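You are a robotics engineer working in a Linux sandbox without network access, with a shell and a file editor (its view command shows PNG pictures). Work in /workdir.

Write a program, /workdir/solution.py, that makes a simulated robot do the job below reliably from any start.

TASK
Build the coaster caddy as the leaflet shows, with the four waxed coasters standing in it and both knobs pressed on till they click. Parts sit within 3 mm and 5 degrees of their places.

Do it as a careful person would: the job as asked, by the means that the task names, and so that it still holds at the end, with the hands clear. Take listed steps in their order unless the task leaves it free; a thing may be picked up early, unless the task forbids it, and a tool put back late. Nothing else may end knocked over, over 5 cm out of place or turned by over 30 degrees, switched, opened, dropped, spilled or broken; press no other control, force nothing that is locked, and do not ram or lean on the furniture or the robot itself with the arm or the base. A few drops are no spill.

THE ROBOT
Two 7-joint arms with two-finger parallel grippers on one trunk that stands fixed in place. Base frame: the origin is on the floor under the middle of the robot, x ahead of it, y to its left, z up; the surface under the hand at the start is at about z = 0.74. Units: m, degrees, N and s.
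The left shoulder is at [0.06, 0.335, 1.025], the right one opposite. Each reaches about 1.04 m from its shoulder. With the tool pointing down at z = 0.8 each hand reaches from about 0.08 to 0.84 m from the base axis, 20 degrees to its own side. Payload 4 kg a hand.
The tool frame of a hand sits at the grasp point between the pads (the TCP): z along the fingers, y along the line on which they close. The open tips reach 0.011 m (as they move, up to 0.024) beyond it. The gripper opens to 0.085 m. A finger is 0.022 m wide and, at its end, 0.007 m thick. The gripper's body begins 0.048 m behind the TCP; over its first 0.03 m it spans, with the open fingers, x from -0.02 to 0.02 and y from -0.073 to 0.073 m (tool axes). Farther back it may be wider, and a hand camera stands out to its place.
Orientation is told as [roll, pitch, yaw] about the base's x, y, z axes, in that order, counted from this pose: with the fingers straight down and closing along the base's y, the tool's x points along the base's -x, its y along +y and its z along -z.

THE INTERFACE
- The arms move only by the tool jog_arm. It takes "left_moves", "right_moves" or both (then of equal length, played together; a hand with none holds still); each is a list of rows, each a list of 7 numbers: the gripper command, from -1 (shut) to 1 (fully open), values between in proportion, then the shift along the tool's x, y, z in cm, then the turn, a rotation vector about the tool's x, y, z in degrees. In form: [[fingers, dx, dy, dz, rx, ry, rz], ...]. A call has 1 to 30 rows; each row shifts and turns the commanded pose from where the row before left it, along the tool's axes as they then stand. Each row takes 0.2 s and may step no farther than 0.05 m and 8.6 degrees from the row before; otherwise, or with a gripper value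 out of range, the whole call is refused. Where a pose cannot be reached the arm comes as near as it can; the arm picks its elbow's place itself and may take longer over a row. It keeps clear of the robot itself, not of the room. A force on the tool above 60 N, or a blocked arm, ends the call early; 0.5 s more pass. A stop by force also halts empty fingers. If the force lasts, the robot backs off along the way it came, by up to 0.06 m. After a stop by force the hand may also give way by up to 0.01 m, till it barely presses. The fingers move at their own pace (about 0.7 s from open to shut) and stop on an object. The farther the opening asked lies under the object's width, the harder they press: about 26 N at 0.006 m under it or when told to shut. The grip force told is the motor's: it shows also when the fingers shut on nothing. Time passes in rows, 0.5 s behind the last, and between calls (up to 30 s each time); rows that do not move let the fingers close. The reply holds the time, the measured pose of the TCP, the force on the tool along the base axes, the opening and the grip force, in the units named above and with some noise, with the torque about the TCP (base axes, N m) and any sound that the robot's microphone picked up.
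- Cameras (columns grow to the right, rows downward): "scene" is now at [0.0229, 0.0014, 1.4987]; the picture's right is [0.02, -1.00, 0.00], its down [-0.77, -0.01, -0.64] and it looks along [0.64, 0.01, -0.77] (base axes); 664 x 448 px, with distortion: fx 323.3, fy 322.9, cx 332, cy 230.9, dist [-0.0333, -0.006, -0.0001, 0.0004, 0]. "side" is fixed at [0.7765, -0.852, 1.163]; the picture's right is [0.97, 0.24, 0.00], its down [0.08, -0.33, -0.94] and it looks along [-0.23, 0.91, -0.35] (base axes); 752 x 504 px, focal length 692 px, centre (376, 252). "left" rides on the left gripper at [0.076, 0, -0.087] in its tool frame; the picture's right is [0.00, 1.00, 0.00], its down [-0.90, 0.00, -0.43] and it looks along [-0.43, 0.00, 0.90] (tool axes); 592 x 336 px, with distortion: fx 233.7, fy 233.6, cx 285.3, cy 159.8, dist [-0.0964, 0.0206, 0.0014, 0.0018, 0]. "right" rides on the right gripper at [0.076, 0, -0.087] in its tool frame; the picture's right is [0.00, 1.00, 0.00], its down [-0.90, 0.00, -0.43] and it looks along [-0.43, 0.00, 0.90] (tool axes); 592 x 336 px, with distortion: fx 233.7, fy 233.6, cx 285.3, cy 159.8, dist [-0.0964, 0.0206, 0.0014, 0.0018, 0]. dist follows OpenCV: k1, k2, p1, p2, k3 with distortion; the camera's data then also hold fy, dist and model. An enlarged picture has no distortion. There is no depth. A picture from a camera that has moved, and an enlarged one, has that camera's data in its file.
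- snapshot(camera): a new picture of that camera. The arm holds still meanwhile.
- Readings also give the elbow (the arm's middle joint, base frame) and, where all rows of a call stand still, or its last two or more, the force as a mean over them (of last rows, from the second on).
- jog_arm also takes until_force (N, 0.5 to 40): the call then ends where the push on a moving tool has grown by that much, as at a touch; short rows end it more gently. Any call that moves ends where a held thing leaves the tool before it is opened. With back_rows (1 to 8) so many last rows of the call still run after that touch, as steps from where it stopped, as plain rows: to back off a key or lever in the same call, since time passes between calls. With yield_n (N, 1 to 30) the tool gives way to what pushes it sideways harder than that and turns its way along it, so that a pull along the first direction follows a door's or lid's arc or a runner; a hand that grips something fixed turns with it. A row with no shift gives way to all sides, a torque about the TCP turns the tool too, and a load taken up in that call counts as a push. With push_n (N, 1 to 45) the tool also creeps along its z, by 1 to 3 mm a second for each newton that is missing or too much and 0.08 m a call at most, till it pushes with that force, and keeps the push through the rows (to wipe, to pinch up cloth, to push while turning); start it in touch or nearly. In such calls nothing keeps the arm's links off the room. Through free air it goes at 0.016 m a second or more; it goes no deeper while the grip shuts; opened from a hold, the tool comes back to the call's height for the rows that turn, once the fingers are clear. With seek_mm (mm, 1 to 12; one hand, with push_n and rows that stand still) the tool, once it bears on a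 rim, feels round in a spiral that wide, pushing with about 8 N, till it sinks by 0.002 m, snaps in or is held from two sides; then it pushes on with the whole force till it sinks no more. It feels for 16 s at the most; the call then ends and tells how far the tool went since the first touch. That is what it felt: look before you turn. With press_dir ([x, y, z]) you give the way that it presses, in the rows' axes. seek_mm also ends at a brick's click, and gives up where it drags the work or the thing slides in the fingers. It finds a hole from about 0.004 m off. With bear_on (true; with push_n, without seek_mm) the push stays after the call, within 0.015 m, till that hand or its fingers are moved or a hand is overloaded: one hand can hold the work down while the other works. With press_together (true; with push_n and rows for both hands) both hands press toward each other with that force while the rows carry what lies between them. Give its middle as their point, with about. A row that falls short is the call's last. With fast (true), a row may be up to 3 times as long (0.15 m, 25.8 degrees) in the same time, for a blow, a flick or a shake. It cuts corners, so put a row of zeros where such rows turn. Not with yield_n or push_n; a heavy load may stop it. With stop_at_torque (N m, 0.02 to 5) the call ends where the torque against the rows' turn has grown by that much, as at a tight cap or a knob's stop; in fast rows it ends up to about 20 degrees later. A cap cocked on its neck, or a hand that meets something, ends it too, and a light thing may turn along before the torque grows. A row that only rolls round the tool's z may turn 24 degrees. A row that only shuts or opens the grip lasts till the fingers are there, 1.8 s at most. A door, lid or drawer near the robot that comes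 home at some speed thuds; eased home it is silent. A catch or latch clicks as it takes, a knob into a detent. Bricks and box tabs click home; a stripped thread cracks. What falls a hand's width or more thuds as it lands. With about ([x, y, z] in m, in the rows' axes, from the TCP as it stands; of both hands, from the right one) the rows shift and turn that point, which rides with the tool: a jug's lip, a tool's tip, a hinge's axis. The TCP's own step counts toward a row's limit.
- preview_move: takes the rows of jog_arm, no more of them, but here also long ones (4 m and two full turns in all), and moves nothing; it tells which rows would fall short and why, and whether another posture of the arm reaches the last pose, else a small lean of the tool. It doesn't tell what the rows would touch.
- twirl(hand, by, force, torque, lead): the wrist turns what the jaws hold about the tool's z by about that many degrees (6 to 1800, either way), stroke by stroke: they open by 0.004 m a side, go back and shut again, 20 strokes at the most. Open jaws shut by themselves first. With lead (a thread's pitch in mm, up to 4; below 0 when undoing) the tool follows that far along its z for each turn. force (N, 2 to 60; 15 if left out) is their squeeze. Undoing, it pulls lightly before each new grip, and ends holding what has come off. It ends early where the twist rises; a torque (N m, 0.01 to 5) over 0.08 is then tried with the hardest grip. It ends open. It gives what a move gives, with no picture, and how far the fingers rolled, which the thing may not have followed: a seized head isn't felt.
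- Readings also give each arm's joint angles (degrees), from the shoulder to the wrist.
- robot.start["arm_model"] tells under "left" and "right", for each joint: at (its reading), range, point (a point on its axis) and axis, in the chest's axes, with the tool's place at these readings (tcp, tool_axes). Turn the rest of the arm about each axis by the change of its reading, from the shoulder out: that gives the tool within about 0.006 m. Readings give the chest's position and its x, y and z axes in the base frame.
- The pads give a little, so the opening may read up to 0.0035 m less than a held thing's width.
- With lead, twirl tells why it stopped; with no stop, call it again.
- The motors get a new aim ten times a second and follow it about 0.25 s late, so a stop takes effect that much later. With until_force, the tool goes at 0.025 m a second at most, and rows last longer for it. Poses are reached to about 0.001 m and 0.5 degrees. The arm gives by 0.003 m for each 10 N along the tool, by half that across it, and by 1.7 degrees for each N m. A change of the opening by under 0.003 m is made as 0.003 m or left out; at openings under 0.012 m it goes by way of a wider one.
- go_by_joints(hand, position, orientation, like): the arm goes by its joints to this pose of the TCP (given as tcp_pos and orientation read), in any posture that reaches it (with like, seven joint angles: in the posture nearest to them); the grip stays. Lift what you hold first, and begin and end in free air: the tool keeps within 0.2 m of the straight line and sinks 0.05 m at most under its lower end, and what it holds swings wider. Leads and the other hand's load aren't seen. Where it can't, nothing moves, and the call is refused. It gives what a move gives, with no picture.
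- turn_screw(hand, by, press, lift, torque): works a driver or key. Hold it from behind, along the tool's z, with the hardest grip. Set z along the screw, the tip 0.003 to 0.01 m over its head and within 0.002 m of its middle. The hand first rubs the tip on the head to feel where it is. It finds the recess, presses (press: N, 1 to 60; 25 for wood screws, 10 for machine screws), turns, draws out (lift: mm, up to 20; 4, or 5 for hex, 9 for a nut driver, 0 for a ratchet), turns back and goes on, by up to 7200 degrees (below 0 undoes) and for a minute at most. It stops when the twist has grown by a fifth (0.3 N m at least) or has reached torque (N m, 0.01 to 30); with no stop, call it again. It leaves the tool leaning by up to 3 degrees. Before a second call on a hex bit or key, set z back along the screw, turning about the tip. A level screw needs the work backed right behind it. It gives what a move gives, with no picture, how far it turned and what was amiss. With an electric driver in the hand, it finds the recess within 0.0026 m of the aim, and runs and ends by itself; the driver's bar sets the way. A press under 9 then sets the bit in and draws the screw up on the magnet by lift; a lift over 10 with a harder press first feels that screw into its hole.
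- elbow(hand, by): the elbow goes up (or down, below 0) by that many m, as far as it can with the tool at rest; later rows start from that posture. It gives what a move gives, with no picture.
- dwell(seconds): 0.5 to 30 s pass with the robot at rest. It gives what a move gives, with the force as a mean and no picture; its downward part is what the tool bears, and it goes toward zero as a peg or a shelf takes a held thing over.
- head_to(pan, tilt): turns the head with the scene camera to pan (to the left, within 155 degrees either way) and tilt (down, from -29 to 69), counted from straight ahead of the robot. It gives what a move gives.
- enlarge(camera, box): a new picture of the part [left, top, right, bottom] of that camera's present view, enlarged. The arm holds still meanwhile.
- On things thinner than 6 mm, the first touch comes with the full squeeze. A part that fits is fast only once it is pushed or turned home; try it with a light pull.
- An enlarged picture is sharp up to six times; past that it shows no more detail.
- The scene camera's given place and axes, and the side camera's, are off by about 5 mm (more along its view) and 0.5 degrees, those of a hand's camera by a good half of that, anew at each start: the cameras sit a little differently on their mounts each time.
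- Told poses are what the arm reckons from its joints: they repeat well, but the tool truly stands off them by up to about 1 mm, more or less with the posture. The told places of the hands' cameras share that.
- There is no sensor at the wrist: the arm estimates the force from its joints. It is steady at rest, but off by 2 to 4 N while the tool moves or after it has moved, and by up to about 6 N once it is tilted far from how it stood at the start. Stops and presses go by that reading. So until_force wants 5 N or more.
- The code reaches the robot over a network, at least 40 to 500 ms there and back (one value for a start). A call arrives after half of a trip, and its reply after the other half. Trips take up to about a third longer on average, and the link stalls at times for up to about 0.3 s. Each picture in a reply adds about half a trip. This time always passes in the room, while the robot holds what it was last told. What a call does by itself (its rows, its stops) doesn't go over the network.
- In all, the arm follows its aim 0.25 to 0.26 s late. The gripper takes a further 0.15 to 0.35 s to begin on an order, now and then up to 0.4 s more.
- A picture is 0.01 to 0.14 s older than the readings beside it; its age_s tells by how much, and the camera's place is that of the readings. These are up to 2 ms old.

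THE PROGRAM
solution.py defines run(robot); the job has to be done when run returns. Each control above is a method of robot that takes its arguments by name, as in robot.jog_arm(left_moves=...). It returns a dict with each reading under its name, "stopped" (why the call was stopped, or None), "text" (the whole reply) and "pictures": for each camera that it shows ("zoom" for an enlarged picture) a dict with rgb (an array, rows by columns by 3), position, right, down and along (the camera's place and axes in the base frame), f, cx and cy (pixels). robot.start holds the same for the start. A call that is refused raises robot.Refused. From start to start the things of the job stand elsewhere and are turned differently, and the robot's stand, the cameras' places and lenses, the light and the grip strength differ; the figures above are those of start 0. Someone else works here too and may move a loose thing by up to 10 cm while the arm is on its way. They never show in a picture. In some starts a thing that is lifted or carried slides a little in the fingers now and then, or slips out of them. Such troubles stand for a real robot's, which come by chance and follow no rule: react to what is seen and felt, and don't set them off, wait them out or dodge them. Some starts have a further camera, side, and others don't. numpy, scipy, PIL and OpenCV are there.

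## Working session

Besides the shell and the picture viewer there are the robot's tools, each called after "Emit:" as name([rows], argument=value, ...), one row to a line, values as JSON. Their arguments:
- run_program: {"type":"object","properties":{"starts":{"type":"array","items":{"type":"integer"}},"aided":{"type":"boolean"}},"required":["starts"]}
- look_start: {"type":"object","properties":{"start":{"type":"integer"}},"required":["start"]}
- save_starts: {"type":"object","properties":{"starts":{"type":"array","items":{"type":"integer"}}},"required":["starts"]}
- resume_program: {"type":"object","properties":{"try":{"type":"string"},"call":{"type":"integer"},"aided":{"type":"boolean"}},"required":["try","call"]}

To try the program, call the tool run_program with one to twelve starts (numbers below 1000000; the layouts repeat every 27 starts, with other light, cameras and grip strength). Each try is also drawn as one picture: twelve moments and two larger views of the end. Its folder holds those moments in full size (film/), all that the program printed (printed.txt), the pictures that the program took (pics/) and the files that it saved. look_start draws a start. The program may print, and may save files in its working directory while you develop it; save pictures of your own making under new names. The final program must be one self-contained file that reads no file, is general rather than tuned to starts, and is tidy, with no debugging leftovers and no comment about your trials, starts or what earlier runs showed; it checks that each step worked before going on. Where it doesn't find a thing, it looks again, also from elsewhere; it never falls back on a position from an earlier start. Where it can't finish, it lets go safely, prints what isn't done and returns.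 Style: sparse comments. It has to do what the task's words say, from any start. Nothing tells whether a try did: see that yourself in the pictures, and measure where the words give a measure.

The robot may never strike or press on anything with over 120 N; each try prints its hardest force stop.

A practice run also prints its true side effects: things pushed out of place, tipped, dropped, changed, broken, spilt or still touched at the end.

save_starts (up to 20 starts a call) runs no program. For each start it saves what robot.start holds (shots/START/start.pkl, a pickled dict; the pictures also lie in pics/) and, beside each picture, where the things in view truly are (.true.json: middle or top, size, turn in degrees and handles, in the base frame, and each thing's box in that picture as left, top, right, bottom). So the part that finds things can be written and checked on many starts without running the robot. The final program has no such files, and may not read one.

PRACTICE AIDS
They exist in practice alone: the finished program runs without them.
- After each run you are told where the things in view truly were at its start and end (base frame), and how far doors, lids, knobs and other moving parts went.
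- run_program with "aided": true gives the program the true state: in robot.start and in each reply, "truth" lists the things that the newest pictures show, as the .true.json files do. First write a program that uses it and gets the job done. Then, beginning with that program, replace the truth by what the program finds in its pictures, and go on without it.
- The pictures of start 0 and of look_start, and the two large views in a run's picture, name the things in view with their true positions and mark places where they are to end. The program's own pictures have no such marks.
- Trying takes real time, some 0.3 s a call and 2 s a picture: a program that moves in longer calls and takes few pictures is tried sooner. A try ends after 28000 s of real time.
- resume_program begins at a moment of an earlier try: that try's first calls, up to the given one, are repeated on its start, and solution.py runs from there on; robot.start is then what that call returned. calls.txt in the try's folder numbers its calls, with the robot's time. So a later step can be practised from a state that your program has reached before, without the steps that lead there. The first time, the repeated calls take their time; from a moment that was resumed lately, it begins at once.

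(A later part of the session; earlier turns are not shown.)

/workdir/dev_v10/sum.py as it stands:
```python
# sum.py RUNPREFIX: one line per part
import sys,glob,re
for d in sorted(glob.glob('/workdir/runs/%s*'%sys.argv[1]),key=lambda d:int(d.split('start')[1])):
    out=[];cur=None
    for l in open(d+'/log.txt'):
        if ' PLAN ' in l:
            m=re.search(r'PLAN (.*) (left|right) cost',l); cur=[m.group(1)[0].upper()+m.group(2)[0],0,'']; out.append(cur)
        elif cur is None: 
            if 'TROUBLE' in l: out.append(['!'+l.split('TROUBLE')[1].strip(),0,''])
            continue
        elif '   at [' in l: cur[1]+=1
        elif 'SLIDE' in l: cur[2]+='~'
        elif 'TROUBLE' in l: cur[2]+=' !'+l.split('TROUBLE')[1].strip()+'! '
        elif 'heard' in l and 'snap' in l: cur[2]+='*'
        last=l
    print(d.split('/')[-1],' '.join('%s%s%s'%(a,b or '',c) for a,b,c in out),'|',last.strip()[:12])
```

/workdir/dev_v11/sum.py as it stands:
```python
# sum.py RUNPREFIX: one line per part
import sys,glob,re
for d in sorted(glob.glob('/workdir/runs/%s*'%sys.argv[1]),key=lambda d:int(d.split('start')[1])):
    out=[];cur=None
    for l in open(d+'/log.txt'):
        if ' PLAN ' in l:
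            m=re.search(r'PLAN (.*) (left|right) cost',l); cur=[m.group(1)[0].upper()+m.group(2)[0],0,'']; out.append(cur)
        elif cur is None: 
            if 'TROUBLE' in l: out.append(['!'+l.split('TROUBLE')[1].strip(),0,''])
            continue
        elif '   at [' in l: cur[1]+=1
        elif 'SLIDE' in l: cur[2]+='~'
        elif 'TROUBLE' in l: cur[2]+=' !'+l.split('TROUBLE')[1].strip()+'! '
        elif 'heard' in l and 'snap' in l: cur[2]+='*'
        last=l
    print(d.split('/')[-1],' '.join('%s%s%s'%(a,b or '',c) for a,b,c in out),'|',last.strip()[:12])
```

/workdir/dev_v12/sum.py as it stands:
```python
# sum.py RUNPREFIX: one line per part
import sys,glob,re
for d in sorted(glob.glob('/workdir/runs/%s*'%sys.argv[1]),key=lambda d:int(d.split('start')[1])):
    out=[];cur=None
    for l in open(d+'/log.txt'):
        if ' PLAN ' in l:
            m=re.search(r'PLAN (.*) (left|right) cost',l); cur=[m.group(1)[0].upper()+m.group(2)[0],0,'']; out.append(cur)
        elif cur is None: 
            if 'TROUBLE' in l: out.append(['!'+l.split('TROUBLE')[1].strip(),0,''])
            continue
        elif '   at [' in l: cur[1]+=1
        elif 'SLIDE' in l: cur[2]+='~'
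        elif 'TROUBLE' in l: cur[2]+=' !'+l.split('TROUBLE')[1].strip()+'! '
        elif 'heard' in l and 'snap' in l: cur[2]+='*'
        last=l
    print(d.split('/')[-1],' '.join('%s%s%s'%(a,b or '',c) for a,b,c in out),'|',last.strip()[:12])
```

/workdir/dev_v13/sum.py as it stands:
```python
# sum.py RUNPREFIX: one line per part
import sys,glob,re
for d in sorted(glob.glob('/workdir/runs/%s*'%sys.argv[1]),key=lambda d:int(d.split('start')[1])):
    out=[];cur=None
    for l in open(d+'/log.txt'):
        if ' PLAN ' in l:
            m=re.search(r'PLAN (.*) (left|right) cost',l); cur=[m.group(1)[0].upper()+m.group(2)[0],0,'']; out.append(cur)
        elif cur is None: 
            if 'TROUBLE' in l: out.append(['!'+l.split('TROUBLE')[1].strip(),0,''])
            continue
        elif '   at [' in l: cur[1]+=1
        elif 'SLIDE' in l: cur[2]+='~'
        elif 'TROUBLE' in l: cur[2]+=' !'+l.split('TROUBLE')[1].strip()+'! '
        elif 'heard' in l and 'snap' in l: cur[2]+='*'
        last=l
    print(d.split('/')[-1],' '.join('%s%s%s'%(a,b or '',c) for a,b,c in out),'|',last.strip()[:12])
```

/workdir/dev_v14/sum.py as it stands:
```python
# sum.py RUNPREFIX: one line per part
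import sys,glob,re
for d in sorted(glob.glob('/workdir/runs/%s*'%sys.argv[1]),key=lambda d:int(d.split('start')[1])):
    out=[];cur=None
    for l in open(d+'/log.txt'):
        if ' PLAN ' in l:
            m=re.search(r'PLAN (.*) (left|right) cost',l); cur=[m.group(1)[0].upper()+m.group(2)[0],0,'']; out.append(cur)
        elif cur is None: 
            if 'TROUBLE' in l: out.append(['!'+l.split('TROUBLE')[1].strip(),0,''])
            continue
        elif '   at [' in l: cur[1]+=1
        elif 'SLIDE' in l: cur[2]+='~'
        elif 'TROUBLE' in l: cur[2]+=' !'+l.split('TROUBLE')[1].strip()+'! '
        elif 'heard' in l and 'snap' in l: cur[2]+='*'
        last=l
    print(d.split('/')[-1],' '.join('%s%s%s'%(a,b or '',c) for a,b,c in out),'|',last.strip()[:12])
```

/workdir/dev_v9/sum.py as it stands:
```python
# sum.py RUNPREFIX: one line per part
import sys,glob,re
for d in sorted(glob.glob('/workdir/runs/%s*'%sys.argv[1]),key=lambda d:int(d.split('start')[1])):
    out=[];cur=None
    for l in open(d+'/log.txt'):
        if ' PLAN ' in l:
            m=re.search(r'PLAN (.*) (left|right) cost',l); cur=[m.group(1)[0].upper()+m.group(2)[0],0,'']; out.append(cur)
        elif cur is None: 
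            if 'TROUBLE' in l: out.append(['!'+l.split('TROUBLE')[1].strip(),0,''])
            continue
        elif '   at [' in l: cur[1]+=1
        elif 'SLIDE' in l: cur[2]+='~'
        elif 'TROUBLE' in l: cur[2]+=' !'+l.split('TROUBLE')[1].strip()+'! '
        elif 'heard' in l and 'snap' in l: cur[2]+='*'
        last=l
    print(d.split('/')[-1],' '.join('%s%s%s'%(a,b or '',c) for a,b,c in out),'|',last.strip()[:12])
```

Emit:
run_program(starts=[236,237,238,239,240,241,242,243,244,245,246,247])

```text
start 236: the program ran to its end; ended at 788 s after 340 calls; force stops 0; side effects: none; picture: runs/074_start236/film.png
truly, at the start (base frame, m): caddy base middle [0.485, -0.09, 0.75], turned -90.0 degrees; waxed coaster middle [0.485, 0.199, 0.792], turned 0.0 degrees; waxed coaster middle [0.485, 0.153, 0.792], turned 0.0 degrees; waxed coaster middle [0.485, 0.107, 0.792], turned 0.0 degrees; waxed coaster middle [0.485, 0.061, 0.792], turned 0.0 degrees; caddy end piece middle [0.485, -0.273, 0.83], turned -90.0 degrees; caddy rail middle [0.294, 0.037, 0.751], turned 82.0 degrees; caddy end piece middle [0.485, -0.337, 0.83], turned -90.0 degrees; caddy rail middle [0.369, 0.15, 0.751], turned -76.0 degrees; caddy handle bar middle [0.359, -0.058, 0.746], turned -92.0 degrees; caddy knob middle [0.316, -0.302, 0.751], turned -167.0 degrees; caddy knob middle [0.547, -0.383, 0.751], turned 147.0 degrees; coaster caddy leaflet middle [0.682, -0.041, 0.873], turned -87.0 degrees; red hose plug middle [0.445, -0.478, 0.747], turned -90.0 degrees; red hose plug middle [0.445, -0.532, 0.747], turned -90.0 degrees
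truly, at the end (base frame, m): caddy base middle [0.486, -0.089, 0.75], turned -91.0 degrees; waxed coaster middle [0.486, -0.128, 0.793], turned 0.0 degrees; waxed coaster middle [0.485, -0.102, 0.793], turned -1.0 degrees; waxed coaster middle [0.486, -0.076, 0.793], turned -1.0 degrees; waxed coaster middle [0.486, -0.05, 0.793], turned -1.0 degrees; caddy end piece middle [0.487, -0.023, 0.831], turned -91.0 degrees; caddy rail middle [0.431, -0.088, 0.787], turned 89.0 degrees; caddy end piece middle [0.485, -0.155, 0.831], turned -91.0 degrees; caddy rail middle [0.541, -0.091, 0.787], turned -91.0 degrees; caddy handle bar middle [0.486, -0.089, 0.898], turned -91.0 degrees; caddy knob middle [0.487, -0.024, 0.915], turned 161.0 degrees; caddy knob middle [0.485, -0.155, 0.915], turned 176.0 degrees; green trainer hose middle [0.353, -0.655, 0.744]

start 237: the program ran to its end; ended at 632 s after 345 calls; force stops 0; side effects: none; picture: runs/074_start237/film.png
truly, at the start (base frame, m): caddy base middle [0.377, -0.197, 0.75], turned -124.0 degrees; waxed coaster middle [0.435, 0.099, 0.792], turned 0.0 degrees; waxed coaster middle [0.435, 0.053, 0.792], turned 0.0 degrees; waxed coaster middle [0.435, 0.007, 0.792], turned 0.0 degrees; waxed coaster middle [0.435, -0.039, 0.792], turned 0.0 degrees; caddy end piece middle [0.435, -0.373, 0.83], turned -90.0 degrees; caddy rail middle [0.229, -0.021, 0.751], turned -93.0 degrees; caddy end piece middle [0.435, -0.437, 0.83], turned -90.0 degrees; caddy rail middle [0.312, 0.02, 0.751], turned -105.0 degrees; caddy handle bar middle [0.328, -0.504, 0.746], turned 171.0 degrees; caddy knob middle [0.55, -0.495, 0.751], turned 132.0 degrees; caddy knob middle [0.332, -0.355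, 0.751], turned 126.0 degrees; coaster caddy leaflet middle [0.637, -0.181, 0.873], turned -94.0 degrees; red hose plug middle [0.395, -0.578, 0.747], turned -90.0 degrees; red hose plug middle [0.395, -0.632, 0.747], turned -90.0 degrees; green hose plug middle [0.395, -0.69, 0.747], turned -90.0 degrees
truly, at the end (base frame, m): caddy base middle [0.379, -0.198, 0.75], turned -124.0 degrees; waxed coaster middle [0.402, -0.166, 0.793], turned 147.0 degrees; waxed coaster middle [0.387, -0.187, 0.793], turned 146.0 degrees; waxed coaster middle [0.372, -0.209, 0.793], turned 145.0 degrees; waxed coaster middle [0.357, -0.23, 0.793], turned 146.0 degrees; caddy end piece middle [0.417, -0.143, 0.831], turned -124.0 degrees; caddy rail middle [0.334, -0.167, 0.787], turned -124.0 degrees; caddy end piece middle [0.343, -0.252, 0.831], turned -124.0 degrees; caddy rail middle [0.425, -0.229, 0.787], turned -124.0 degrees; caddy handle bar middle [0.38, -0.197, 0.898], turned -124.0 degrees; caddy knob middle [0.343, -0.252, 0.915], turned 158.0 degrees; caddy knob middle [0.416, -0.143, 0.915], turned 92.0 degrees; green trainer hose middle [0.303, -0.755, 0.744]; red trainer hose middle [0.303, -0.643, 0.744]; green hose plug middle [0.395, -0.744, 0.747], turned -90.0 degrees; green hose plug middle [0.395, -0.69, 0.747], turned -90.0 degrees

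start 238: the program ran to its end; ended at 1221 s after 512 calls; force stops 0; side effects: none; picture: runs/074_start238/film.png
truly, at the start (base frame, m): caddy base middle [0.68, -0.001, 0.75], turned 137.0 degrees; waxed coaster middle [0.45, 0.236, 0.792], turned 45.0 degrees; waxed coaster middle [0.482, 0.204, 0.792], turned 45.0 degrees; waxed coaster middle [0.515, 0.171, 0.792], turned 45.0 degrees; waxed coaster middle [0.547, 0.139, 0.792], turned 45.0 degrees; caddy end piece middle [0.783, -0.098, 0.83], turned -45.0 degrees; caddy rail middle [0.424, 0.017, 0.751], turned -49.0 degrees; caddy end piece middle [0.829, -0.143, 0.83], turned -45.0 degrees; caddy rail middle [0.406, 0.107, 0.751], turned -48.0 degrees; caddy handle bar middle [0.582, -0.139, 0.746], turned 134.0 degrees; caddy knob middle [0.585, -0.057, 0.751], turned -6.0 degrees; caddy knob middle [0.681, -0.21, 0.751], turned 37.0 degrees
truly, at the end (base frame, m): caddy base middle [0.68, -0.006, 0.75], turned 138.0 degrees; waxed coaster middle [0.708, -0.032, 0.793], turned 49.0 degrees; waxed coaster middle [0.689, -0.015, 0.793], turned 49.0 degrees; waxed coaster middle [0.67, 0.003, 0.793], turned 49.0 degrees; waxed coaster middle [0.651, 0.02, 0.793], turned 49.0 degrees; caddy end piece middle [0.63, 0.038, 0.831], turned -41.0 degrees; caddy rail middle [0.643, -0.047, 0.787], turned -41.0 degrees; caddy end piece middle [0.729, -0.049, 0.831], turned -41.0 degrees; caddy rail middle [0.716, 0.036, 0.787], turned 139.0 degrees; caddy handle bar middle [0.68, -0.006, 0.898], turned 139.0 degrees; caddy knob middle [0.729, -0.049, 0.915], turned 132.0 degrees; caddy knob middle [0.63, 0.038, 0.915], turned 111.0 degrees

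start 239: the program ran to its end; ended at 729 s after 337 calls; force stops 0; side effects: none; picture: runs/074_start239/film.png
truly, at the start (base frame, m): caddy base middle [0.461, -0.073, 0.75], turned -2.0 degrees; waxed coaster middle [0.485, 0.249, 0.792], turned 0.0 degrees; waxed coaster middle [0.485, 0.203, 0.792], turned 0.0 degrees; waxed coaster middle [0.485, 0.157, 0.792], turned 0.0 degrees; waxed coaster middle [0.485, 0.111, 0.792], turned 0.0 degrees; caddy end piece middle [0.485, -0.223, 0.83], turned -90.0 degrees; caddy rail middle [0.308, 0.095, 0.751], turned -77.0 degrees; caddy end piece middle [0.485, -0.287, 0.83], turned -90.0 degrees; caddy rail middle [0.382, 0.182, 0.751], turned -91.0 degrees; caddy handle bar middle [0.306, -0.089, 0.746], turned 76.0 degrees; caddy knob middle [0.492, -0.357, 0.751], turned 58.0 degrees; caddy knob middle [0.324, -0.263, 0.751], turned -114.0 degrees; coaster caddy leaflet middle [0.701, -0.034, 0.873], turned -90.0 degrees; red hose plug middle [0.445, -0.428, 0.747], turned -90.0 degrees; red hose plug middle [0.445, -0.482, 0.747], turned -90.0 degrees
truly, at the end (base frame, m): caddy base middle [0.457, -0.068, 0.75], turned -3.0 degrees; waxed coaster middle [0.496, -0.07, 0.793], turned -94.0 degrees; waxed coaster middle [0.47, -0.068, 0.793], turned -93.0 degrees; waxed coaster middle [0.444, -0.067, 0.793], turned -94.0 degrees; waxed coaster middle [0.418, -0.066, 0.793], turned -93.0 degrees; caddy end piece middle [0.392, -0.064, 0.831], turned 176.0 degrees; caddy rail middle [0.461, -0.013, 0.787], turned -3.0 degrees; caddy end piece middle [0.523, -0.071, 0.831], turned -3.0 degrees; caddy rail middle [0.454, -0.123, 0.787], turned 177.0 degrees; caddy handle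 bar middle [0.458, -0.068, 0.898], turned -3.0 degrees; caddy knob middle [0.523, -0.071, 0.915], turned 83.0 degrees; caddy knob middle [0.392, -0.064, 0.915], turned -87.0 degrees; green trainer hose middle [0.353, -0.605, 0.744]

start 240: the program ran to its end; ended at 1228 s after 570 calls; force stops 0; side effects: none; picture: runs/074_start240/film.png
truly, at the start (base frame, m): caddy base middle [0.432, -0.092, 0.75], turned -90.0 degrees; waxed coaster middle [0.435, 0.199, 0.792], turned 0.0 degrees; waxed coaster middle [0.435, 0.153, 0.792], turned 0.0 degrees; waxed coaster middle [0.435, 0.107, 0.792], turned 0.0 degrees; waxed coaster middle [0.435, 0.061, 0.792], turned 0.0 degrees; caddy end piece middle [0.435, -0.273, 0.83], turned -90.0 degrees; caddy rail middle [0.271, 0.103, 0.751], turned -95.0 degrees; caddy end piece middle [0.435, -0.337, 0.83], turned -90.0 degrees; caddy rail middle [0.324, 0.138, 0.751], turned -89.0 degrees; caddy handle bar middle [0.292, -0.084, 0.746], turned -79.0 degrees; caddy knob middle [0.305, -0.242, 0.751], turned 174.0 degrees; caddy knob middle [0.301, -0.297, 0.751], turned 48.0 degrees; coaster caddy leaflet middle [0.633, -0.078, 0.873], turned -93.0 degrees; red hose plug middle [0.395, -0.478, 0.747], turned -90.0 degrees; red hose plug middle [0.395, -0.532, 0.747], turned -90.0 degrees
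truly, at the end (base frame, m): caddy base middle [0.432, -0.094, 0.75], turned -89.0 degrees; waxed coaster middle [0.5, 0.055, 0.764], turned -3.0 degrees; waxed coaster middle [0.432, -0.081, 0.793], turned 1.0 degrees; waxed coaster middle [0.433, -0.107, 0.793], turned 1.0 degrees; waxed coaster middle [0.433, -0.133, 0.793], turned 1.0 degrees; caddy end piece middle [0.431, -0.028, 0.831], turned -89.0 degrees; caddy rail middle [0.377, -0.095, 0.787], turned -89.0 degrees; caddy end piece middle [0.433, -0.16, 0.831], turned -89.0 degrees; caddy rail middle [0.487, -0.093, 0.787], turned -89.0 degrees; caddy handle bar middle [0.292, -0.084, 0.746], turned -79.0 degrees; caddy knob middle [0.305, -0.242, 0.751], turned 174.0 degrees; caddy knob middle [0.301, -0.297, 0.751], turned 48.0 degrees; green trainer hose middle [0.303, -0.655, 0.744]; red trainer hose middle [0.303, -0.543, 0.744]; green hose plug middle [0.395, -0.644, 0.747], turned -90.0 degrees
Stopped: the coaster can't be reached. Not fitted: 1 x coaster, 1 x handle bar, 2 x knob.

start 241: the program ran to its end; ended at 636 s after 306 calls; force stops 0; side effects: none; picture: runs/074_start241/film.png
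truly, at the start (base frame, m): caddy base middle [0.53, -0.133, 0.75], turned -84.0 degrees; waxed coaster middle [0.535, 0.199, 0.792], turned 0.0 degrees; waxed coaster middle [0.535, 0.153, 0.792], turned 0.0 degrees; waxed coaster middle [0.535, 0.107, 0.792], turned 0.0 degrees; waxed coaster middle [0.535, 0.061, 0.792], turned 0.0 degrees; caddy end piece middle [0.535, -0.273, 0.83], turned -90.0 degrees; caddy rail middle [0.365, 0.119, 0.751], turned -74.0 degrees; caddy end piece middle [0.535, -0.337, 0.83], turned -90.0 degrees; caddy rail middle [0.441, 0.136, 0.751], turned -93.0 degrees; caddy handle bar middle [0.376, -0.068, 0.746], turned -82.0 degrees; caddy knob middle [0.427, -0.276, 0.751], turned -114.0 degrees; caddy knob middle [0.397, -0.214, 0.751], turned 57.0 degrees; coaster caddy leaflet middle [0.726, -0.051, 0.873], turned -92.0 degrees; red hose plug middle [0.495, -0.478, 0.747], turned -90.0 degrees; red hose plug middle [0.495, -0.532, 0.747], turned -90.0 degrees
truly, at the end (base frame, m): caddy base middle [0.528, -0.133, 0.75], turned -84.0 degrees; waxed coaster middle [0.532, -0.172, 0.793], turned 7.0 degrees; waxed coaster middle [0.529, -0.146, 0.793], turned 6.0 degrees; waxed coaster middle [0.526, -0.12, 0.793], turned 7.0 degrees; waxed coaster middle [0.524, -0.094, 0.793], turned 6.0 degrees; caddy end piece middle [0.52, -0.067, 0.831], turned -84.0 degrees; caddy rail middle [0.473, -0.139, 0.787], turned -84.0 degrees; caddy end piece middle [0.535, -0.199, 0.831], turned -84.0 degrees; caddy rail middle [0.583, -0.127, 0.787], turned -84.0 degrees; caddy handle bar middle [0.527, -0.133, 0.898], turned -84.0 degrees; caddy knob middle [0.535, -0.199, 0.915], turned -107.0 degrees; caddy knob middle [0.52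, -0.067, 0.915], turned 63.0 degrees; green trainer hose middle [0.403, -0.655, 0.744]

start 242: the program ran to its end; ended at 649 s after 313 calls; force stops 0; side effects: none; picture: runs/074_start242/film.png
truly, at the start (base frame, m): caddy base middle [0.441, -0.126, 0.75], turned 71.0 degrees; waxed coaster middle [0.435, 0.199, 0.792], turned 0.0 degrees; waxed coaster middle [0.435, 0.153, 0.792], turned 0.0 degrees; waxed coaster middle [0.435, 0.107, 0.792], turned 0.0 degrees; waxed coaster middle [0.435, 0.061, 0.792], turned 0.0 degrees; caddy end piece middle [0.435, -0.273, 0.83], turned -90.0 degrees; caddy rail middle [0.251, 0.083, 0.751], turned 99.0 degrees; caddy end piece middle [0.435, -0.337, 0.83], turned -90.0 degrees; caddy rail middle [0.342, 0.106, 0.751], turned -95.0 degrees; caddy handle bar middle [0.319, -0.396, 0.746], turned -4.0 degrees; caddy knob middle [0.24, -0.162, 0.751], turned 3.0 degrees; caddy knob middle [0.324, -0.263, 0.751], turned -28.0 degrees; coaster caddy leaflet middle [0.644, -0.09, 0.873], turned -90.0 degrees; red hose plug middle [0.395, -0.478, 0.747], turned -90.0 degrees; red hose plug middle [0.395, -0.532, 0.747], turned -90.0 degrees; red trainer hose middle [0.303, -0.543, 0.744]
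truly, at the end (base frame, m): caddy base middle [0.443, -0.127, 0.75], turned 71.0 degrees; waxed coaster middle [0.43, -0.163, 0.793], turned -19.0 degrees; waxed coaster middle [0.438, -0.139, 0.793], turned -19.0 degrees; waxed coaster middle [0.448, -0.114, 0.793], turned -20.0 degrees; waxed coaster middle [0.455, -0.09, 0.793], turned -20.0 degrees; caddy end piece middle [0.465, -0.065, 0.831], turned -109.0 degrees; caddy rail middle [0.391, -0.109, 0.787], turned 71.0 degrees; caddy end piece middle [0.421, -0.189, 0.831], turned -109.0 degrees; caddy rail middle [0.495, -0.145, 0.787], turned -109.0 degrees; caddy handle bar middle [0.443, -0.127, 0.898], turned 71.0 degrees; caddy knob middle [0.465, -0.065, 0.915], turned 14.0 degrees; caddy knob middle [0.421, -0.189, 0.915], turned -17.0 degrees; green trainer hose middle [0.303, -0.655, 0.744]; red trainer hose middle [0.303, -0.543, 0.744]; green hose plug middle [0.395, -0.644, 0.747], turned -90.0 degrees

start 243: the program ran to its end; ended at 852 s after 382 calls; force stops 0; side effects: none; picture: runs/074_start243/film.png
truly, at the start (base frame, m): caddy base middle [0.67, 0.028, 0.75], turned -44.0 degrees; waxed coaster middle [0.45, 0.236, 0.792], turned 45.0 degrees; waxed coaster middle [0.482, 0.204, 0.792], turned 45.0 degrees; waxed coaster middle [0.515, 0.171, 0.792], turned 45.0 degrees; waxed coaster middle [0.547, 0.139, 0.792], turned 45.0 degrees; caddy end piece middle [0.783, -0.098, 0.83], turned -45.0 degrees; caddy rail middle [0.433, 0.063, 0.751], turned -12.0 degrees; caddy end piece middle [0.829, -0.143, 0.83], turned -45.0 degrees; caddy rail middle [0.594, -0.054, 0.751], turned 137.0 degrees; caddy handle bar middle [0.668, -0.19, 0.746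], turned -43.0 degrees; caddy knob middle [0.85, -0.244, 0.751], turned 105.0 degrees; caddy knob middle [0.533, -0.119, 0.751], turned 132.0 degrees; coaster caddy leaflet middle [0.833, 0.122, 0.873], turned -45.0 degrees
truly, at the end (base frame, m): caddy base middle [0.666, 0.018, 0.75], turned -43.0 degrees; waxed coaster middle [0.695, -0.008, 0.793], turned 47.0 degrees; waxed coaster middle [0.676, 0.009, 0.793], turned 47.0 degrees; waxed coaster middle [0.657, 0.027, 0.793], turned 47.0 degrees; waxed coaster middle [0.638, 0.045, 0.793], turned 46.0 degrees; caddy end piece middle [0.619, 0.063, 0.831], turned -43.0 degrees; caddy rail middle [0.704, 0.059, 0.787], turned 137.0 degrees; caddy end piece middle [0.715, -0.027, 0.831], turned -43.0 degrees; caddy rail middle [0.629, -0.022, 0.787], turned 137.0 degrees; caddy handle bar middle [0.667, 0.018, 0.898], turned -43.0 degrees; caddy knob middle [0.715, -0.027, 0.915], turned 92.0 degrees; caddy knob middle [0.619, 0.063, 0.915], turned 150.0 degrees

start 244: the program ran to its end; ended at 1034 s after 585 calls; force stops 0; side effects: none; picture: runs/074_start244/film.png
truly, at the start (base frame, m): caddy base middle [0.477, -0.079, 0.75], turned 97.0 degrees; waxed coaster middle [0.485, 0.249, 0.792], turned 0.0 degrees; waxed coaster middle [0.485, 0.203, 0.792], turned 0.0 degrees; waxed coaster middle [0.485, 0.157, 0.792], turned 0.0 degrees; waxed coaster middle [0.485, 0.111, 0.792], turned 0.0 degrees; caddy end piece middle [0.485, -0.223, 0.83], turned -90.0 degrees; caddy rail middle [0.315, 0.171, 0.751], turned -84.0 degrees; caddy end piece middle [0.485, -0.287, 0.83], turned -90.0 degrees; caddy rail middle [0.38, 0.125, 0.751], turned 96.0 degrees; caddy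 handle bar middle [0.321, -0.085, 0.746], turned 62.0 degrees; caddy knob middle [0.499, -0.403, 0.751], turned 93.0 degrees; caddy knob middle [0.383, -0.26, 0.751], turned 174.0 degrees; coaster caddy leaflet middle [0.687, -0.013, 0.873], turned -93.0 degrees
truly, at the end (base frame, m): caddy base middle [0.478, -0.08, 0.75], turned 98.0 degrees; waxed coaster middle [0.485, 0.253, 0.793], turned 0.0 degrees; waxed coaster middle [0.485, 0.222, 0.798], turned 0.0 degrees; waxed coaster middle [0.477, -0.067, 0.793], turned 7.0 degrees; waxed coaster middle [0.474, -0.041, 0.793], turned 8.0 degrees; caddy end piece middle [0.47, -0.015, 0.831], turned -83.0 degrees; caddy rail middle [0.424, -0.087, 0.787], turned -82.0 degrees; caddy end piece middle [0.487, -0.146, 0.831], turned -83.0 degrees; caddy rail middle [0.533, -0.073, 0.787], turned 98.0 degrees; caddy handle bar middle [0.321, -0.085, 0.746], turned 62.0 degrees; caddy knob middle [0.499, -0.403, 0.751], turned 93.0 degrees; caddy knob middle [0.383, -0.26, 0.751], turned 174.0 degrees; green trainer hose middle [0.353, -0.605, 0.744]
Stopped: the coaster can't be reached. Not fitted: 2 x coaster, 1 x handle bar, 2 x knob.

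start 245: the program ran to its end; ended at 1263 s after 660 calls; force stops 0; side effects: none; picture: runs/074_start245/film.png
truly, at the start (base frame, m): caddy base middle [0.647, 0.034, 0.75], turned 131.0 degrees; waxed coaster middle [0.45, 0.236, 0.792], turned 45.0 degrees; waxed coaster middle [0.482, 0.204, 0.792], turned 45.0 degrees; waxed coaster middle [0.515, 0.171, 0.792], turned 45.0 degrees; waxed coaster middle [0.547, 0.139, 0.792], turned 45.0 degrees; caddy end piece middle [0.783, -0.098, 0.83], turned -45.0 degrees; caddy rail middle [0.43, -0.032, 0.751], turned -39.0 degrees; caddy end piece middle [0.829, -0.143, 0.83], turned -45.0 degrees; caddy rail middle [0.484, -0.001, 0.751], turned -55.0 degrees; caddy handle bar middle [0.612, -0.143, 0.746], turned -71.0 degrees; caddy knob middle [0.736, -0.094, 0.751], turned 158.0 degrees; caddy knob middle [0.894, -0.059, 0.751], turned -170.0 degrees; coaster caddy leaflet middle [0.771, 0.196, 0.873], turned -44.0 degrees
truly, at the end (base frame, m): caddy base middle [0.646, 0.03, 0.75], turned 131.0 degrees; waxed coaster middle [0.671, 0.0, 0.793], turned 41.0 degrees; waxed coaster middle [0.655, 0.02, 0.793], turned 41.0 degrees; waxed coaster middle [0.638, 0.04, 0.793], turned 41.0 degrees; waxed coaster middle [0.621, 0.06, 0.793], turned 41.0 degrees; caddy end piece middle [0.603, 0.079, 0.831], turned -49.0 degrees; caddy rail middle [0.688, 0.065, 0.787], turned -49.0 degrees; caddy end piece middle [0.689, -0.02, 0.831], turned -49.0 degrees; caddy rail middle [0.604, -0.006, 0.787], turned -49.0 degrees; caddy handle bar middle [0.646, 0.029, 0.898], turned -49.0 degrees; caddy knob middle [0.603, 0.079, 0.915], turned -82.0 degrees; caddy knob middle [0.689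, -0.02, 0.915], turned -159.0 degrees

start 246: the program ran to its end; ended at 636 s after 327 calls; force stops 0; side effects: none; picture: runs/074_start246/film.png
truly, at the start (base frame, m): caddy base middle [0.526, -0.04, 0.75], turned -169.0 degrees; waxed coaster middle [0.535, 0.299, 0.792], turned 0.0 degrees; waxed coaster middle [0.535, 0.253, 0.792], turned 0.0 degrees; waxed coaster middle [0.535, 0.207, 0.792], turned 0.0 degrees; waxed coaster middle [0.535, 0.161, 0.792], turned 0.0 degrees; caddy end piece middle [0.535, -0.173, 0.83], turned -90.0 degrees; caddy rail middle [0.379, 0.212, 0.751], turned -82.0 degrees; caddy end piece middle [0.535, -0.237, 0.83], turned -90.0 degrees; caddy rail middle [0.436, 0.165, 0.751], turned -76.0 degrees; caddy handle bar middle [0.388, -0.1, 0.746], turned 91.0 degrees; caddy knob middle [0.43, -0.276, 0.751], turned 85.0 degrees; caddy knob middle [0.359, 0.073, 0.751], turned 94.0 degrees; red hose plug middle [0.495, -0.378, 0.747], turned -90.0 degrees; red hose plug middle [0.495, -0.432, 0.747], turned -90.0 degrees; coaster caddy leaflet middle [0.744, -0.008, 0.873], turned -90.0 degrees; red trainer hose middle [0.403, -0.443, 0.744]
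truly, at the end (base frame, m): caddy base middle [0.528, -0.031, 0.75], turned -169.0 degrees; waxed coaster middle [0.566, -0.023, 0.793], turned -79.0 degrees; waxed coaster middle [0.541, -0.028, 0.793], turned -79.0 degrees; waxed coaster middle [0.515, -0.033, 0.793], turned -79.0 degrees; waxed coaster middle [0.489, -0.038, 0.793], turned -79.0 degrees; caddy end piece middle [0.593, -0.018, 0.831], turned -169.0 degrees; caddy rail middle [0.517, 0.023, 0.787], turned -169.0 degrees; caddy end piece middle [0.463, -0.044, 0.831], turned 11.0 degrees; caddy rail middle [0.538, -0.085, 0.787], turned -169.0 degrees; caddy handle bar middle [0.528, -0.031, 0.898], turned 11.0 degrees; caddy knob middle [0.593, -0.018, 0.915], turned 96.0 degrees; caddy knob middle [0.463, -0.044, 0.915], turned 75.0 degrees

start 247: the program ran to its end; ended at 959 s after 516 calls; force stops 0; side effects: none; picture: runs/074_start247/film.png
truly, at the start (base frame, m): caddy base middle [0.529, -0.089, 0.75], turned 90.0 degrees; waxed coaster middle [0.535, 0.249, 0.792], turned 0.0 degrees; waxed coaster middle [0.535, 0.203, 0.792], turned 0.0 degrees; waxed coaster middle [0.535, 0.157, 0.792], turned 0.0 degrees; waxed coaster middle [0.535, 0.111, 0.792], turned 0.0 degrees; caddy end piece middle [0.535, -0.223, 0.83], turned -90.0 degrees; caddy rail middle [0.354, 0.12, 0.751], turned -108.0 degrees; caddy end piece middle [0.535, -0.287, 0.83], turned -90.0 degrees; caddy rail middle [0.417, 0.179, 0.751], turned -90.0 degrees; caddy handle bar middle [0.388, -0.089, 0.746], turned -105.0 degrees; caddy knob middle [0.499, 0.054, 0.751], turned 51.0 degrees; caddy knob middle [0.379, -0.2, 0.751], turned 13.0 degrees; coaster caddy leaflet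 middle [0.725, -0.031, 0.873], turned -89.0 degrees; red hose plug middle [0.495, -0.428, 0.747], turned -90.0 degrees; red hose plug middle [0.495, -0.482, 0.747], turned -90.0 degrees; red trainer hose middle [0.403, -0.493, 0.744]
truly, at the end (base frame, m): caddy base middle [0.524, -0.088, 0.75], turned 91.0 degrees; waxed coaster middle [0.524, -0.127, 0.793], turned 1.0 degrees; waxed coaster middle [0.524, -0.101, 0.793], turned 1.0 degrees; waxed coaster middle [0.524, -0.075, 0.793], turned 1.0 degrees; waxed coaster middle [0.524, -0.049, 0.793], turned 0.0 degrees; caddy end piece middle [0.524, -0.022, 0.831], turned -89.0 degrees; caddy rail middle [0.469, -0.089, 0.787], turned -89.0 degrees; caddy end piece middle [0.525, -0.154, 0.831], turned -89.0 degrees; caddy rail middle [0.579, -0.087, 0.787], turned -89.0 degrees; caddy handle bar middle [0.524, -0.089, 0.898], turned -89.0 degrees; caddy knob middle [0.525, -0.154, 0.915], turned 21.0 degrees; caddy knob middle [0.524, -0.022, 0.915], turned 44.0 degrees
```

```bash
cd /workdir; for s in 240 244; do echo == $s; grep -n "PLAN\|TROUBLE\|LOCATED\|STATE\|hangs" runs/074_start$s/log.txt | cut -c1-230 | tail -60; done
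```

```text
== 240
81: 101     fit hangs_low sup 0.85 m 0.62 n 93 chg [-0.22 -0.07 -0.56  0.   -0.32  0.02] (431.1 -157.7 899.2 | [-179.9    0.4    0.4])
82: 101     fit hangs_low sup 0.84 m 0.58 n 93 chg [-0.33 -0.03 -0.79  0.01 -0.34  0.02] (431.0 -157.8 896.4 | [-179.9    0.4    0.4])
83: 101     fit hangs_low sup 0.84 m 0.57 n 92 chg [-0.44 -0.07 -1.06 -0.01 -0.35  0.02] (430.9 -157.7 893.7 | [-179.9    0.5    0.4])
84: 101     fit hangs_low sup 0.78 m 0.48 n 91 chg [-0.29  0.02 -0.36  0.08 -0.48 -0.02] (431.0 -157.8 890.0 | [-179.8    0.6    0.4])
85: 101     fit hangs_low sup 0.69 m 0.44 n 91 chg [-0.08 -0.11 -0.46 -0.08 -0.52  0.05] (431.2 -157.7 887.1 | [-180.     0.6    0.4])
98: 115 STATE at call 50
100: 120 PLAN rail Grip right cost 0.41 part (264.8 92.9 740.0 | [ 0.   0.  85.5]) grip (0.0 0.0 29.0 | [  0.   0. 180.]) rock 0 seat (0.0 55.0 16.0 | [0. 0. 0.]) 0
149: 183 STATE at call 87
151: 186 PLAN rail Grip right cost 1.50 part (323.6 137.4 740.0 | [ 0.   0.  91.4]) grip (0.0 0.0 30.9 | [  0.   0. 180.]) rock 9 seat (0.0 -55.0 16.0 | [0. 0. 0.]) 0
199: 257 STATE at call 125
201: 262 PLAN coaster Grip right cost 2.25 part (434.4 59.9 745.0 | [0.  0.  0.5]) grip (43.2 -0.0 102.6 | [  0. -20. 180.]) rock 0 seat (-39.0 0.0 -14.0 | [  0.   0. -90.]) -2
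237: 306 STATE at call 150
239: 308 PLAN coaster Grip right cost 4.27 part (434.1 105.9 745.0 | [0.  0.  0.5]) grip (40.2 -0.0 103.6 | [  0. -10. 180.]) rock 0 seat (-13.0 0.0 -14.0 | [  0.   0. -90.]) -2
257: 332 TROUBLE the coaster slid in the fingers
265: 357 STATE at call 173
267: 360 PLAN coaster Grip right cost 3.83 part (254.7 45.3 740.0 | [ 0.   0.  60.1]) grip (43.2 -0.0 102.6 | [  0. -20. 180.]) rock 0 seat (-13.0 0.0 -14.0 | [  0.   0. -90.]) -2
308: 406 STATE at call 198
310: 408 PLAN coaster Grip right cost 4.50 part (433.7 151.9 745.0 | [0.  0.  0.5]) grip (-40.2 0.0 103.6 | [  0. -10.   0.]) rock 0 seat (13.0 0.0 -14.0 | [  0.   0. -90.]) -2
344: 460 STATE at call 223
346: 461 PLAN coaster Grip right cost 4.01 part (433.3 197.9 745.0 | [0.  0.  0.5]) grip (-43.2 0.0 102.6 | [  0. -20.   0.]) rock 0 seat (39.0 0.0 -14.0 | [  0.   0. -90.]) -2
364: 484 TROUBLE the coaster slipped out
405: 539 LOCATED coaster True loose [('(537.3 53.1 730.5 | [-55.7  -0.   87.2])', array([498.1,  55. , 757.3]))] fitted 7
407: 539 STATE at call 259
408: 644 TROUBLE the coaster can't be reached
448: 711 LOCATED coaster True loose [('(545.4 52.1 749.4 | [-71.9   1.   87. ])', array([500.4,  54.7, 764.1]))] fitted 7
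450: 711 STATE at call 287
451: 763 TROUBLE the coaster can't be reached
488: 823 LOCATED coaster True loose [('(545.6 52.3 749.6 | [-72.    1.   87.3])', array([500.5,  54.7, 764.2]))] fitted 7
490: 823 STATE at call 312
491: 862 TROUBLE the coaster can't be reached
528: 924 LOCATED coaster True loose [('(545.5 52.2 749.2 | [-71.9   1.1  87.1])', array([500.5,  54.8, 764. ]))] fitted 7
530: 924 STATE at call 337
531: 964 TROUBLE the coaster can't be reached
562:1019 LOCATED coaster True loose [('(545.3 52.4 749.3 | [-71.9   1.3  87.1])', array([500.2,  55. , 764.1]))] fitted 7
564:1019 STATE at call 361
565:1058 TROUBLE the coaster can't be reached
602:1111 LOCATED coaster True loose [('(545.5 52.4 749.4 | [-72.    1.1  87.3])', array([500.4,  54.8, 764.1]))] fitted 7
604:1111 STATE at call 386
605:1162 TROUBLE the coaster can't be reached
642:1207 LOCATED coaster True loose [('(545.6 52.1 749.4 | [-72.    0.9  87.2])', array([500.5,  54.6, 764.1]))] fitted 7
644:1207 STATE at call 411
645:1243 TROUBLE the coaster can't be reached
682:1290 LOCATED coaster True loose [('(545.5 52.3 749.2 | [-71.9   1.   87.1])', array([500.4,  54.9, 764. ]))] fitted 7
684:1290 STATE at call 436
685:1326 TROUBLE the coaster can't be reached
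723:1374 LOCATED coaster True loose [('(545.4 52.4 749.3 | [-71.9   1.   87.2])', array([500.3,  54.9, 764.1]))] fitted 7
725:1374 STATE at call 462
726:1410 TROUBLE the coaster can't be reached
765:1460 LOCATED coaster True loose [('(545.6 52.4 749.4 | [-71.8   1.1  87.2])', array([500.5,  54.8, 764.2]))] fitted 7
767:1460 STATE at call 489
768:1494 TROUBLE the coaster can't be reached
805:1541 LOCATED coaster True loose [('(545.4 52.4 749.7 | [-72.3   1.1  87.1])', array([500.2,  54.9, 764.1]))] fitted 7
807:1541 STATE at call 514
808:1580 TROUBLE the coaster can't be reached
846:1635 LOCATED coaster True loose [('(545.3 52.4 749.4 | [-72.    1.   87.2])', array([500.2,  54.9, 764.1]))] fitted 7
848:1635 STATE at call 540
849:1676 TROUBLE the coaster can't be reached
882:1736 LOCATED coaster True loose [('(545.3 52.3 749.3 | [-71.8   1.1  87.2])', array([500.3,  54.8, 764.2]))] fitted 7
884:1736 STATE at call 566
885:1775 TROUBLE the coaster can't be reached
== 244
85:  93     fit hangs_low sup 0.81 m 0.52 n 93 chg [ 0.03 -0.09 -1.08  0.09  0.53 -0.08] (484.8 -144.2 892.8 | [-179.7   -0.4 -172.5])
86:  93     fit hangs_low sup 0.76 m 0.49 n 91 chg [ 0.16 -0.13 -0.37  0.09  0.27 -0.07] (484.7 -144.3 889.1 | [-179.7   -0.2 -172.5])
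87:  93     fit hangs_low sup 0.75 m 0.46 n 91 chg [ 0.18 -0.24 -0.09  0.05  0.2  -0.06] (484.7 -144.4 885.8 | [-179.7   -0.1 -172.5])
100: 107 STATE at call 50
102: 112 PLAN rail Grip right cost 0.52 part (315.1 168.3 740.0 | [ 0.   0.  96.4]) grip (0.0 0.0 29.0 | [  0.   0. 180.]) rock 0 seat (0.0 55.0 16.0 | [0. 0. 0.]) 0
155: 176 STATE at call 88
157: 180 PLAN rail Grip right cost 2.14 part (380.9 124.6 740.0 | [ 0.   0.  96.8]) grip (25.0 -0.0 30.9 | [  0.   0. 180.]) rock 9 seat (0.0 -55.0 16.0 | [0. 0. 0.]) 0
210: 251 STATE at call 126
212: 256 PLAN coaster Grip right cost 2.30 part (484.3 109.9 745.0 | [0.  0.  0.8]) grip (-43.2 0.0 102.6 | [  0. -20.   0.]) rock 0 seat (-39.0 0.0 -14.0 | [  0.   0. -90.]) -2
235: 283 TROUBLE the coaster slid in the fingers
243: 308 STATE at call 149
245: 312 PLAN coaster Grip right cost 2.38 part (484.3 55.1 740.0 | [0.  0.  0.2]) grip (-45.0 0.0 100.8 | [  0. -30.   0.]) rock 0 seat (39.0 0.0 -14.0 | [  0.   0. -90.]) 2
288: 368 STATE at call 176
290: 370 PLAN coaster Grip right cost 4.31 part (483.6 155.9 745.0 | [0.  0.  0.8]) grip (-40.2 0.0 103.6 | [  0. -10.   0.]) rock 0 seat (13.0 0.0 -14.0 | [  0.   0. -90.]) 2
308: 392 TROUBLE the coaster slipped out
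345: 440 LOCATED coaster True loose [('(336.4 13.6 740.0 | [ 0.  -0.   1.1])', array([336.4,  13.6, 787.5]))] fitted 5
347: 440 STATE at call 213
349: 449 PLAN coaster Grip right cost 4.05 part (336.4 13.6 740.0 | [ 0.  -0.   1.1]) grip (40.2 -0.0 103.6 | [  0. -10. 180.]) rock 0 seat (13.0 0.0 -14.0 | [  0.   0. -90.]) 2
396: 498 STATE at call 237
398: 502 PLAN coaster Grip right cost 4.51 part (482.9 201.9 745.0 | [0.  0.  0.8]) grip (-40.2 0.0 103.6 | [  0. -10.   0.]) rock 0 seat (-13.0 0.0 -14.0 | [  0.   0. -90.]) 2
416: 526 TROUBLE the coaster slipped out
451: 600 LOCATED coaster True loose [('(484.7 203.6 765.2 | [-35.7   0.9   0.1])', array([485.2, 231.3, 803.8]))] fitted 6
453: 600 STATE at call 278
455: 610 PLAN coaster Grip left cost 7.65 part (484.7 203.6 765.2 | [-35.7   0.9   0.1]) grip (40.2 -0.0 103.6 | [  0. -10. 180.]) rock 0 seat (-13.0 0.0 -14.0 | [  0.   0. -90.]) 2
500: 660 LOCATED coaster True loose [('(485.0 201.2 756.1 | [-26.3  -0.1  -0. ])', array([484.9, 222.3, 798.7]))] fitted 6
502: 660 STATE at call 308
503: 662 TROUBLE the coaster can't be reached
543: 713 LOCATED coaster True loose [('(485.1 200.9 756.0 | [-26.4  -0.1  -0.3])', array([485.1, 222. , 798.5]))] fitted 6
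545: 713 STATE at call 337
546: 715 TROUBLE the coaster can't be reached
582: 766 LOCATED coaster True loose [('(485.4 201.0 755.5 | [-26.4  -0.2  -0.1])', array([485.3, 222.2, 798.1]))] fitted 6
584: 766 STATE at call 362
585: 767 TROUBLE the coaster can't be reached
619: 814 LOCATED coaster True loose [('(484.9 201.6 756.8 | [-26.    0.3  -0. ])', array([485.1, 222.4, 799.5]))] fitted 6
621: 814 STATE at call 386
622: 817 TROUBLE the coaster can't be reached
662: 856 LOCATED coaster True loose [('(485.0 200.9 755.7 | [-26.5   0.    0.1])', array([485. , 222.1, 798.2]))] fitted 6
664: 856 STATE at call 410
665: 858 TROUBLE the coaster can't be reached
701: 910 LOCATED coaster True loose [('(485.7 201.0 755.9 | [-26.4  -0.2  -0. ])', array([485.5, 222.1, 798.4]))] fitted 6
703: 910 STATE at call 435
704: 912 TROUBLE the coaster can't be reached
733: 956 LOCATED coaster True loose [('(485.3 200.9 756.1 | [-26.4  -0.1  -0.1])', array([485.3, 222.1, 798.7]))] fitted 6
735: 956 STATE at call 459
736: 958 TROUBLE the coaster can't be reached
766:1004 LOCATED coaster True loose [('(485.4 201.0 755.9 | [-26.3  -0.2  -0.1])', array([485.3, 222.1, 798.5]))] fitted 6
768:1004 STATE at call 484
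769:1006 TROUBLE the coaster can't be reached
800:1052 LOCATED coaster True loose [('(485.5 201.1 756.1 | [-26.3  -0.2  -0.2])', array([485.3, 222.2, 798.6]))] fitted 6
802:1052 STATE at call 509
803:1054 TROUBLE the coaster can't be reached
838:1090 LOCATED coaster True loose [('(485.3 200.7 755.9 | [-26.6  -0.1  -0. ])', array([485.2, 222. , 798.4]))] fitted 6
840:1090 STATE at call 533
841:1092 TROUBLE the coaster can't be reached
876:1138 LOCATED coaster True loose [('(484.7 201.5 757.1 | [-26.7  -0.   -0.5])', array([484.9, 222.8, 799.5]))] fitted 6
878:1138 STATE at call 558
879:1141 TROUBLE the coaster can't be reached
914:1174 LOCATED coaster True loose [('(485.0 201.0 756.2 | [-26.2   0.   -0. ])', array([485.1, 222. , 798.8]))] fitted 6
916:1174 STATE at call 582
917:1176 TROUBLE the coaster can't be reached
```

```bash
cd /workdir && python3 dev/sum.py 074 | cut -c1-500
```

```text
074_start236 Er2 Er2 Rr2 Rr2 Cr10 Cr4 Cr~ !the coaster slid in the fingers!  Cr6 Cr4 Hr2 Kr2* Kr2* | 865 end
074_start237 Er2 Er2 Rr2 Rr2 Cr~ !the coaster slid in the fingers!  Cr4 Cr4 Cr4 Cr4 Hr2 Kr2* Kr2* | 827 end
074_start238 Er2 Er3 Rr2 Rl2 Cl4 Cr4 !the coaster doesn't sit right!  Cr5 Cr4 !the coaster doesn't sit right!  Hr2 Kr Kr2* Kr !the knob slipped out!  Kr Kr2* | 1365 end
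074_start239 Er2 Er2 Rr2 Rr2 Cr4 Cr9 Cr4 Cr4 Hr2 Kr9* Kl6* | 942 end
074_start240 Er2 Er2 Rr2 Rr2 Cr4 Cr~ !the coaster slid in the fingers!  Cr4 Cr4 Cr !the coaster slipped out!  !the coaster can't be reached!  !the coaster can't be reached!  !the coaster can't be reached!  !the coaster can't be reached!  !the coaster can't be reached!  !the coaster can't be reached!  !the coaster can't be reached!  !the coaster can't be reached!  !the coaster can't be reached!  !the coaster can't be reached!  !the coaster can't be reached!  !the coaster can't be reached!  !the c
074_start241 Er2 Er2 Rr2 Rr2 Cr4 Cr4 Cr4 Cr4 Hr2 Kr2* Kr3* | 756 end
074_start242 Er2 Er2 Rr2 Rr2 Cr4 Cr4 Cr4 Cr4 Hr2 Kl2* Kl2* | 830 end
074_start243 Er2 Er2 Rr2 Rl2 Cl4 Cl4 Cr4 !the coaster doesn't sit right!  Cr~ !the coaster slid in the fingers!  Cr7 Hl2 Kl2* Kr2* | 954 end
074_start244 Er2 Er2 Rr2 Rr2 Cr~ !the coaster slid in the fingers!  Cr6 Cr !the coaster slipped out!  Cr4 Cr !the coaster slipped out!  Cl !the coaster can't be reached!  !the coaster can't be reached!  !the coaster can't be reached!  !the coaster can't be reached!  !the coaster can't be reached!  !the coaster can't be reached!  !the coaster can't be reached!  !the coaster can't be reached!  !the coaster can't be reached!  !the coaster can't be reached!  !the coaster can't be reached!  !the coas
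074_start245 Er2 Er2 Rr2 Rl2 Cl~ !the coaster slid in the fingers!  Cl4 Cl~ !the coaster slid in the fingers!  Cl6 Cl4 Cl4 Hl2 Kr2* Kr Kr !the knob slipped out!  Kr Kr Kr Kr Kr Kl Kr Kl2* | 1393 end
074_start246 Er2 Er2 Rr2 Rr2 Cr4 Cr4 Cr4 Cl4 Hl2 Kl4* Kr2* | 785 end
074_start247 Er2 Er2 Rr2 Rr2 Cr4 Cr4 Cr !the coaster slipped out!  Cl Cl Cl !the coaster slipped out!  Cl Cl Cl4 Cl~ !the coaster slid in the fingers!  Cl4 Hl2 Kl2* Kr2* | 1108 end
```

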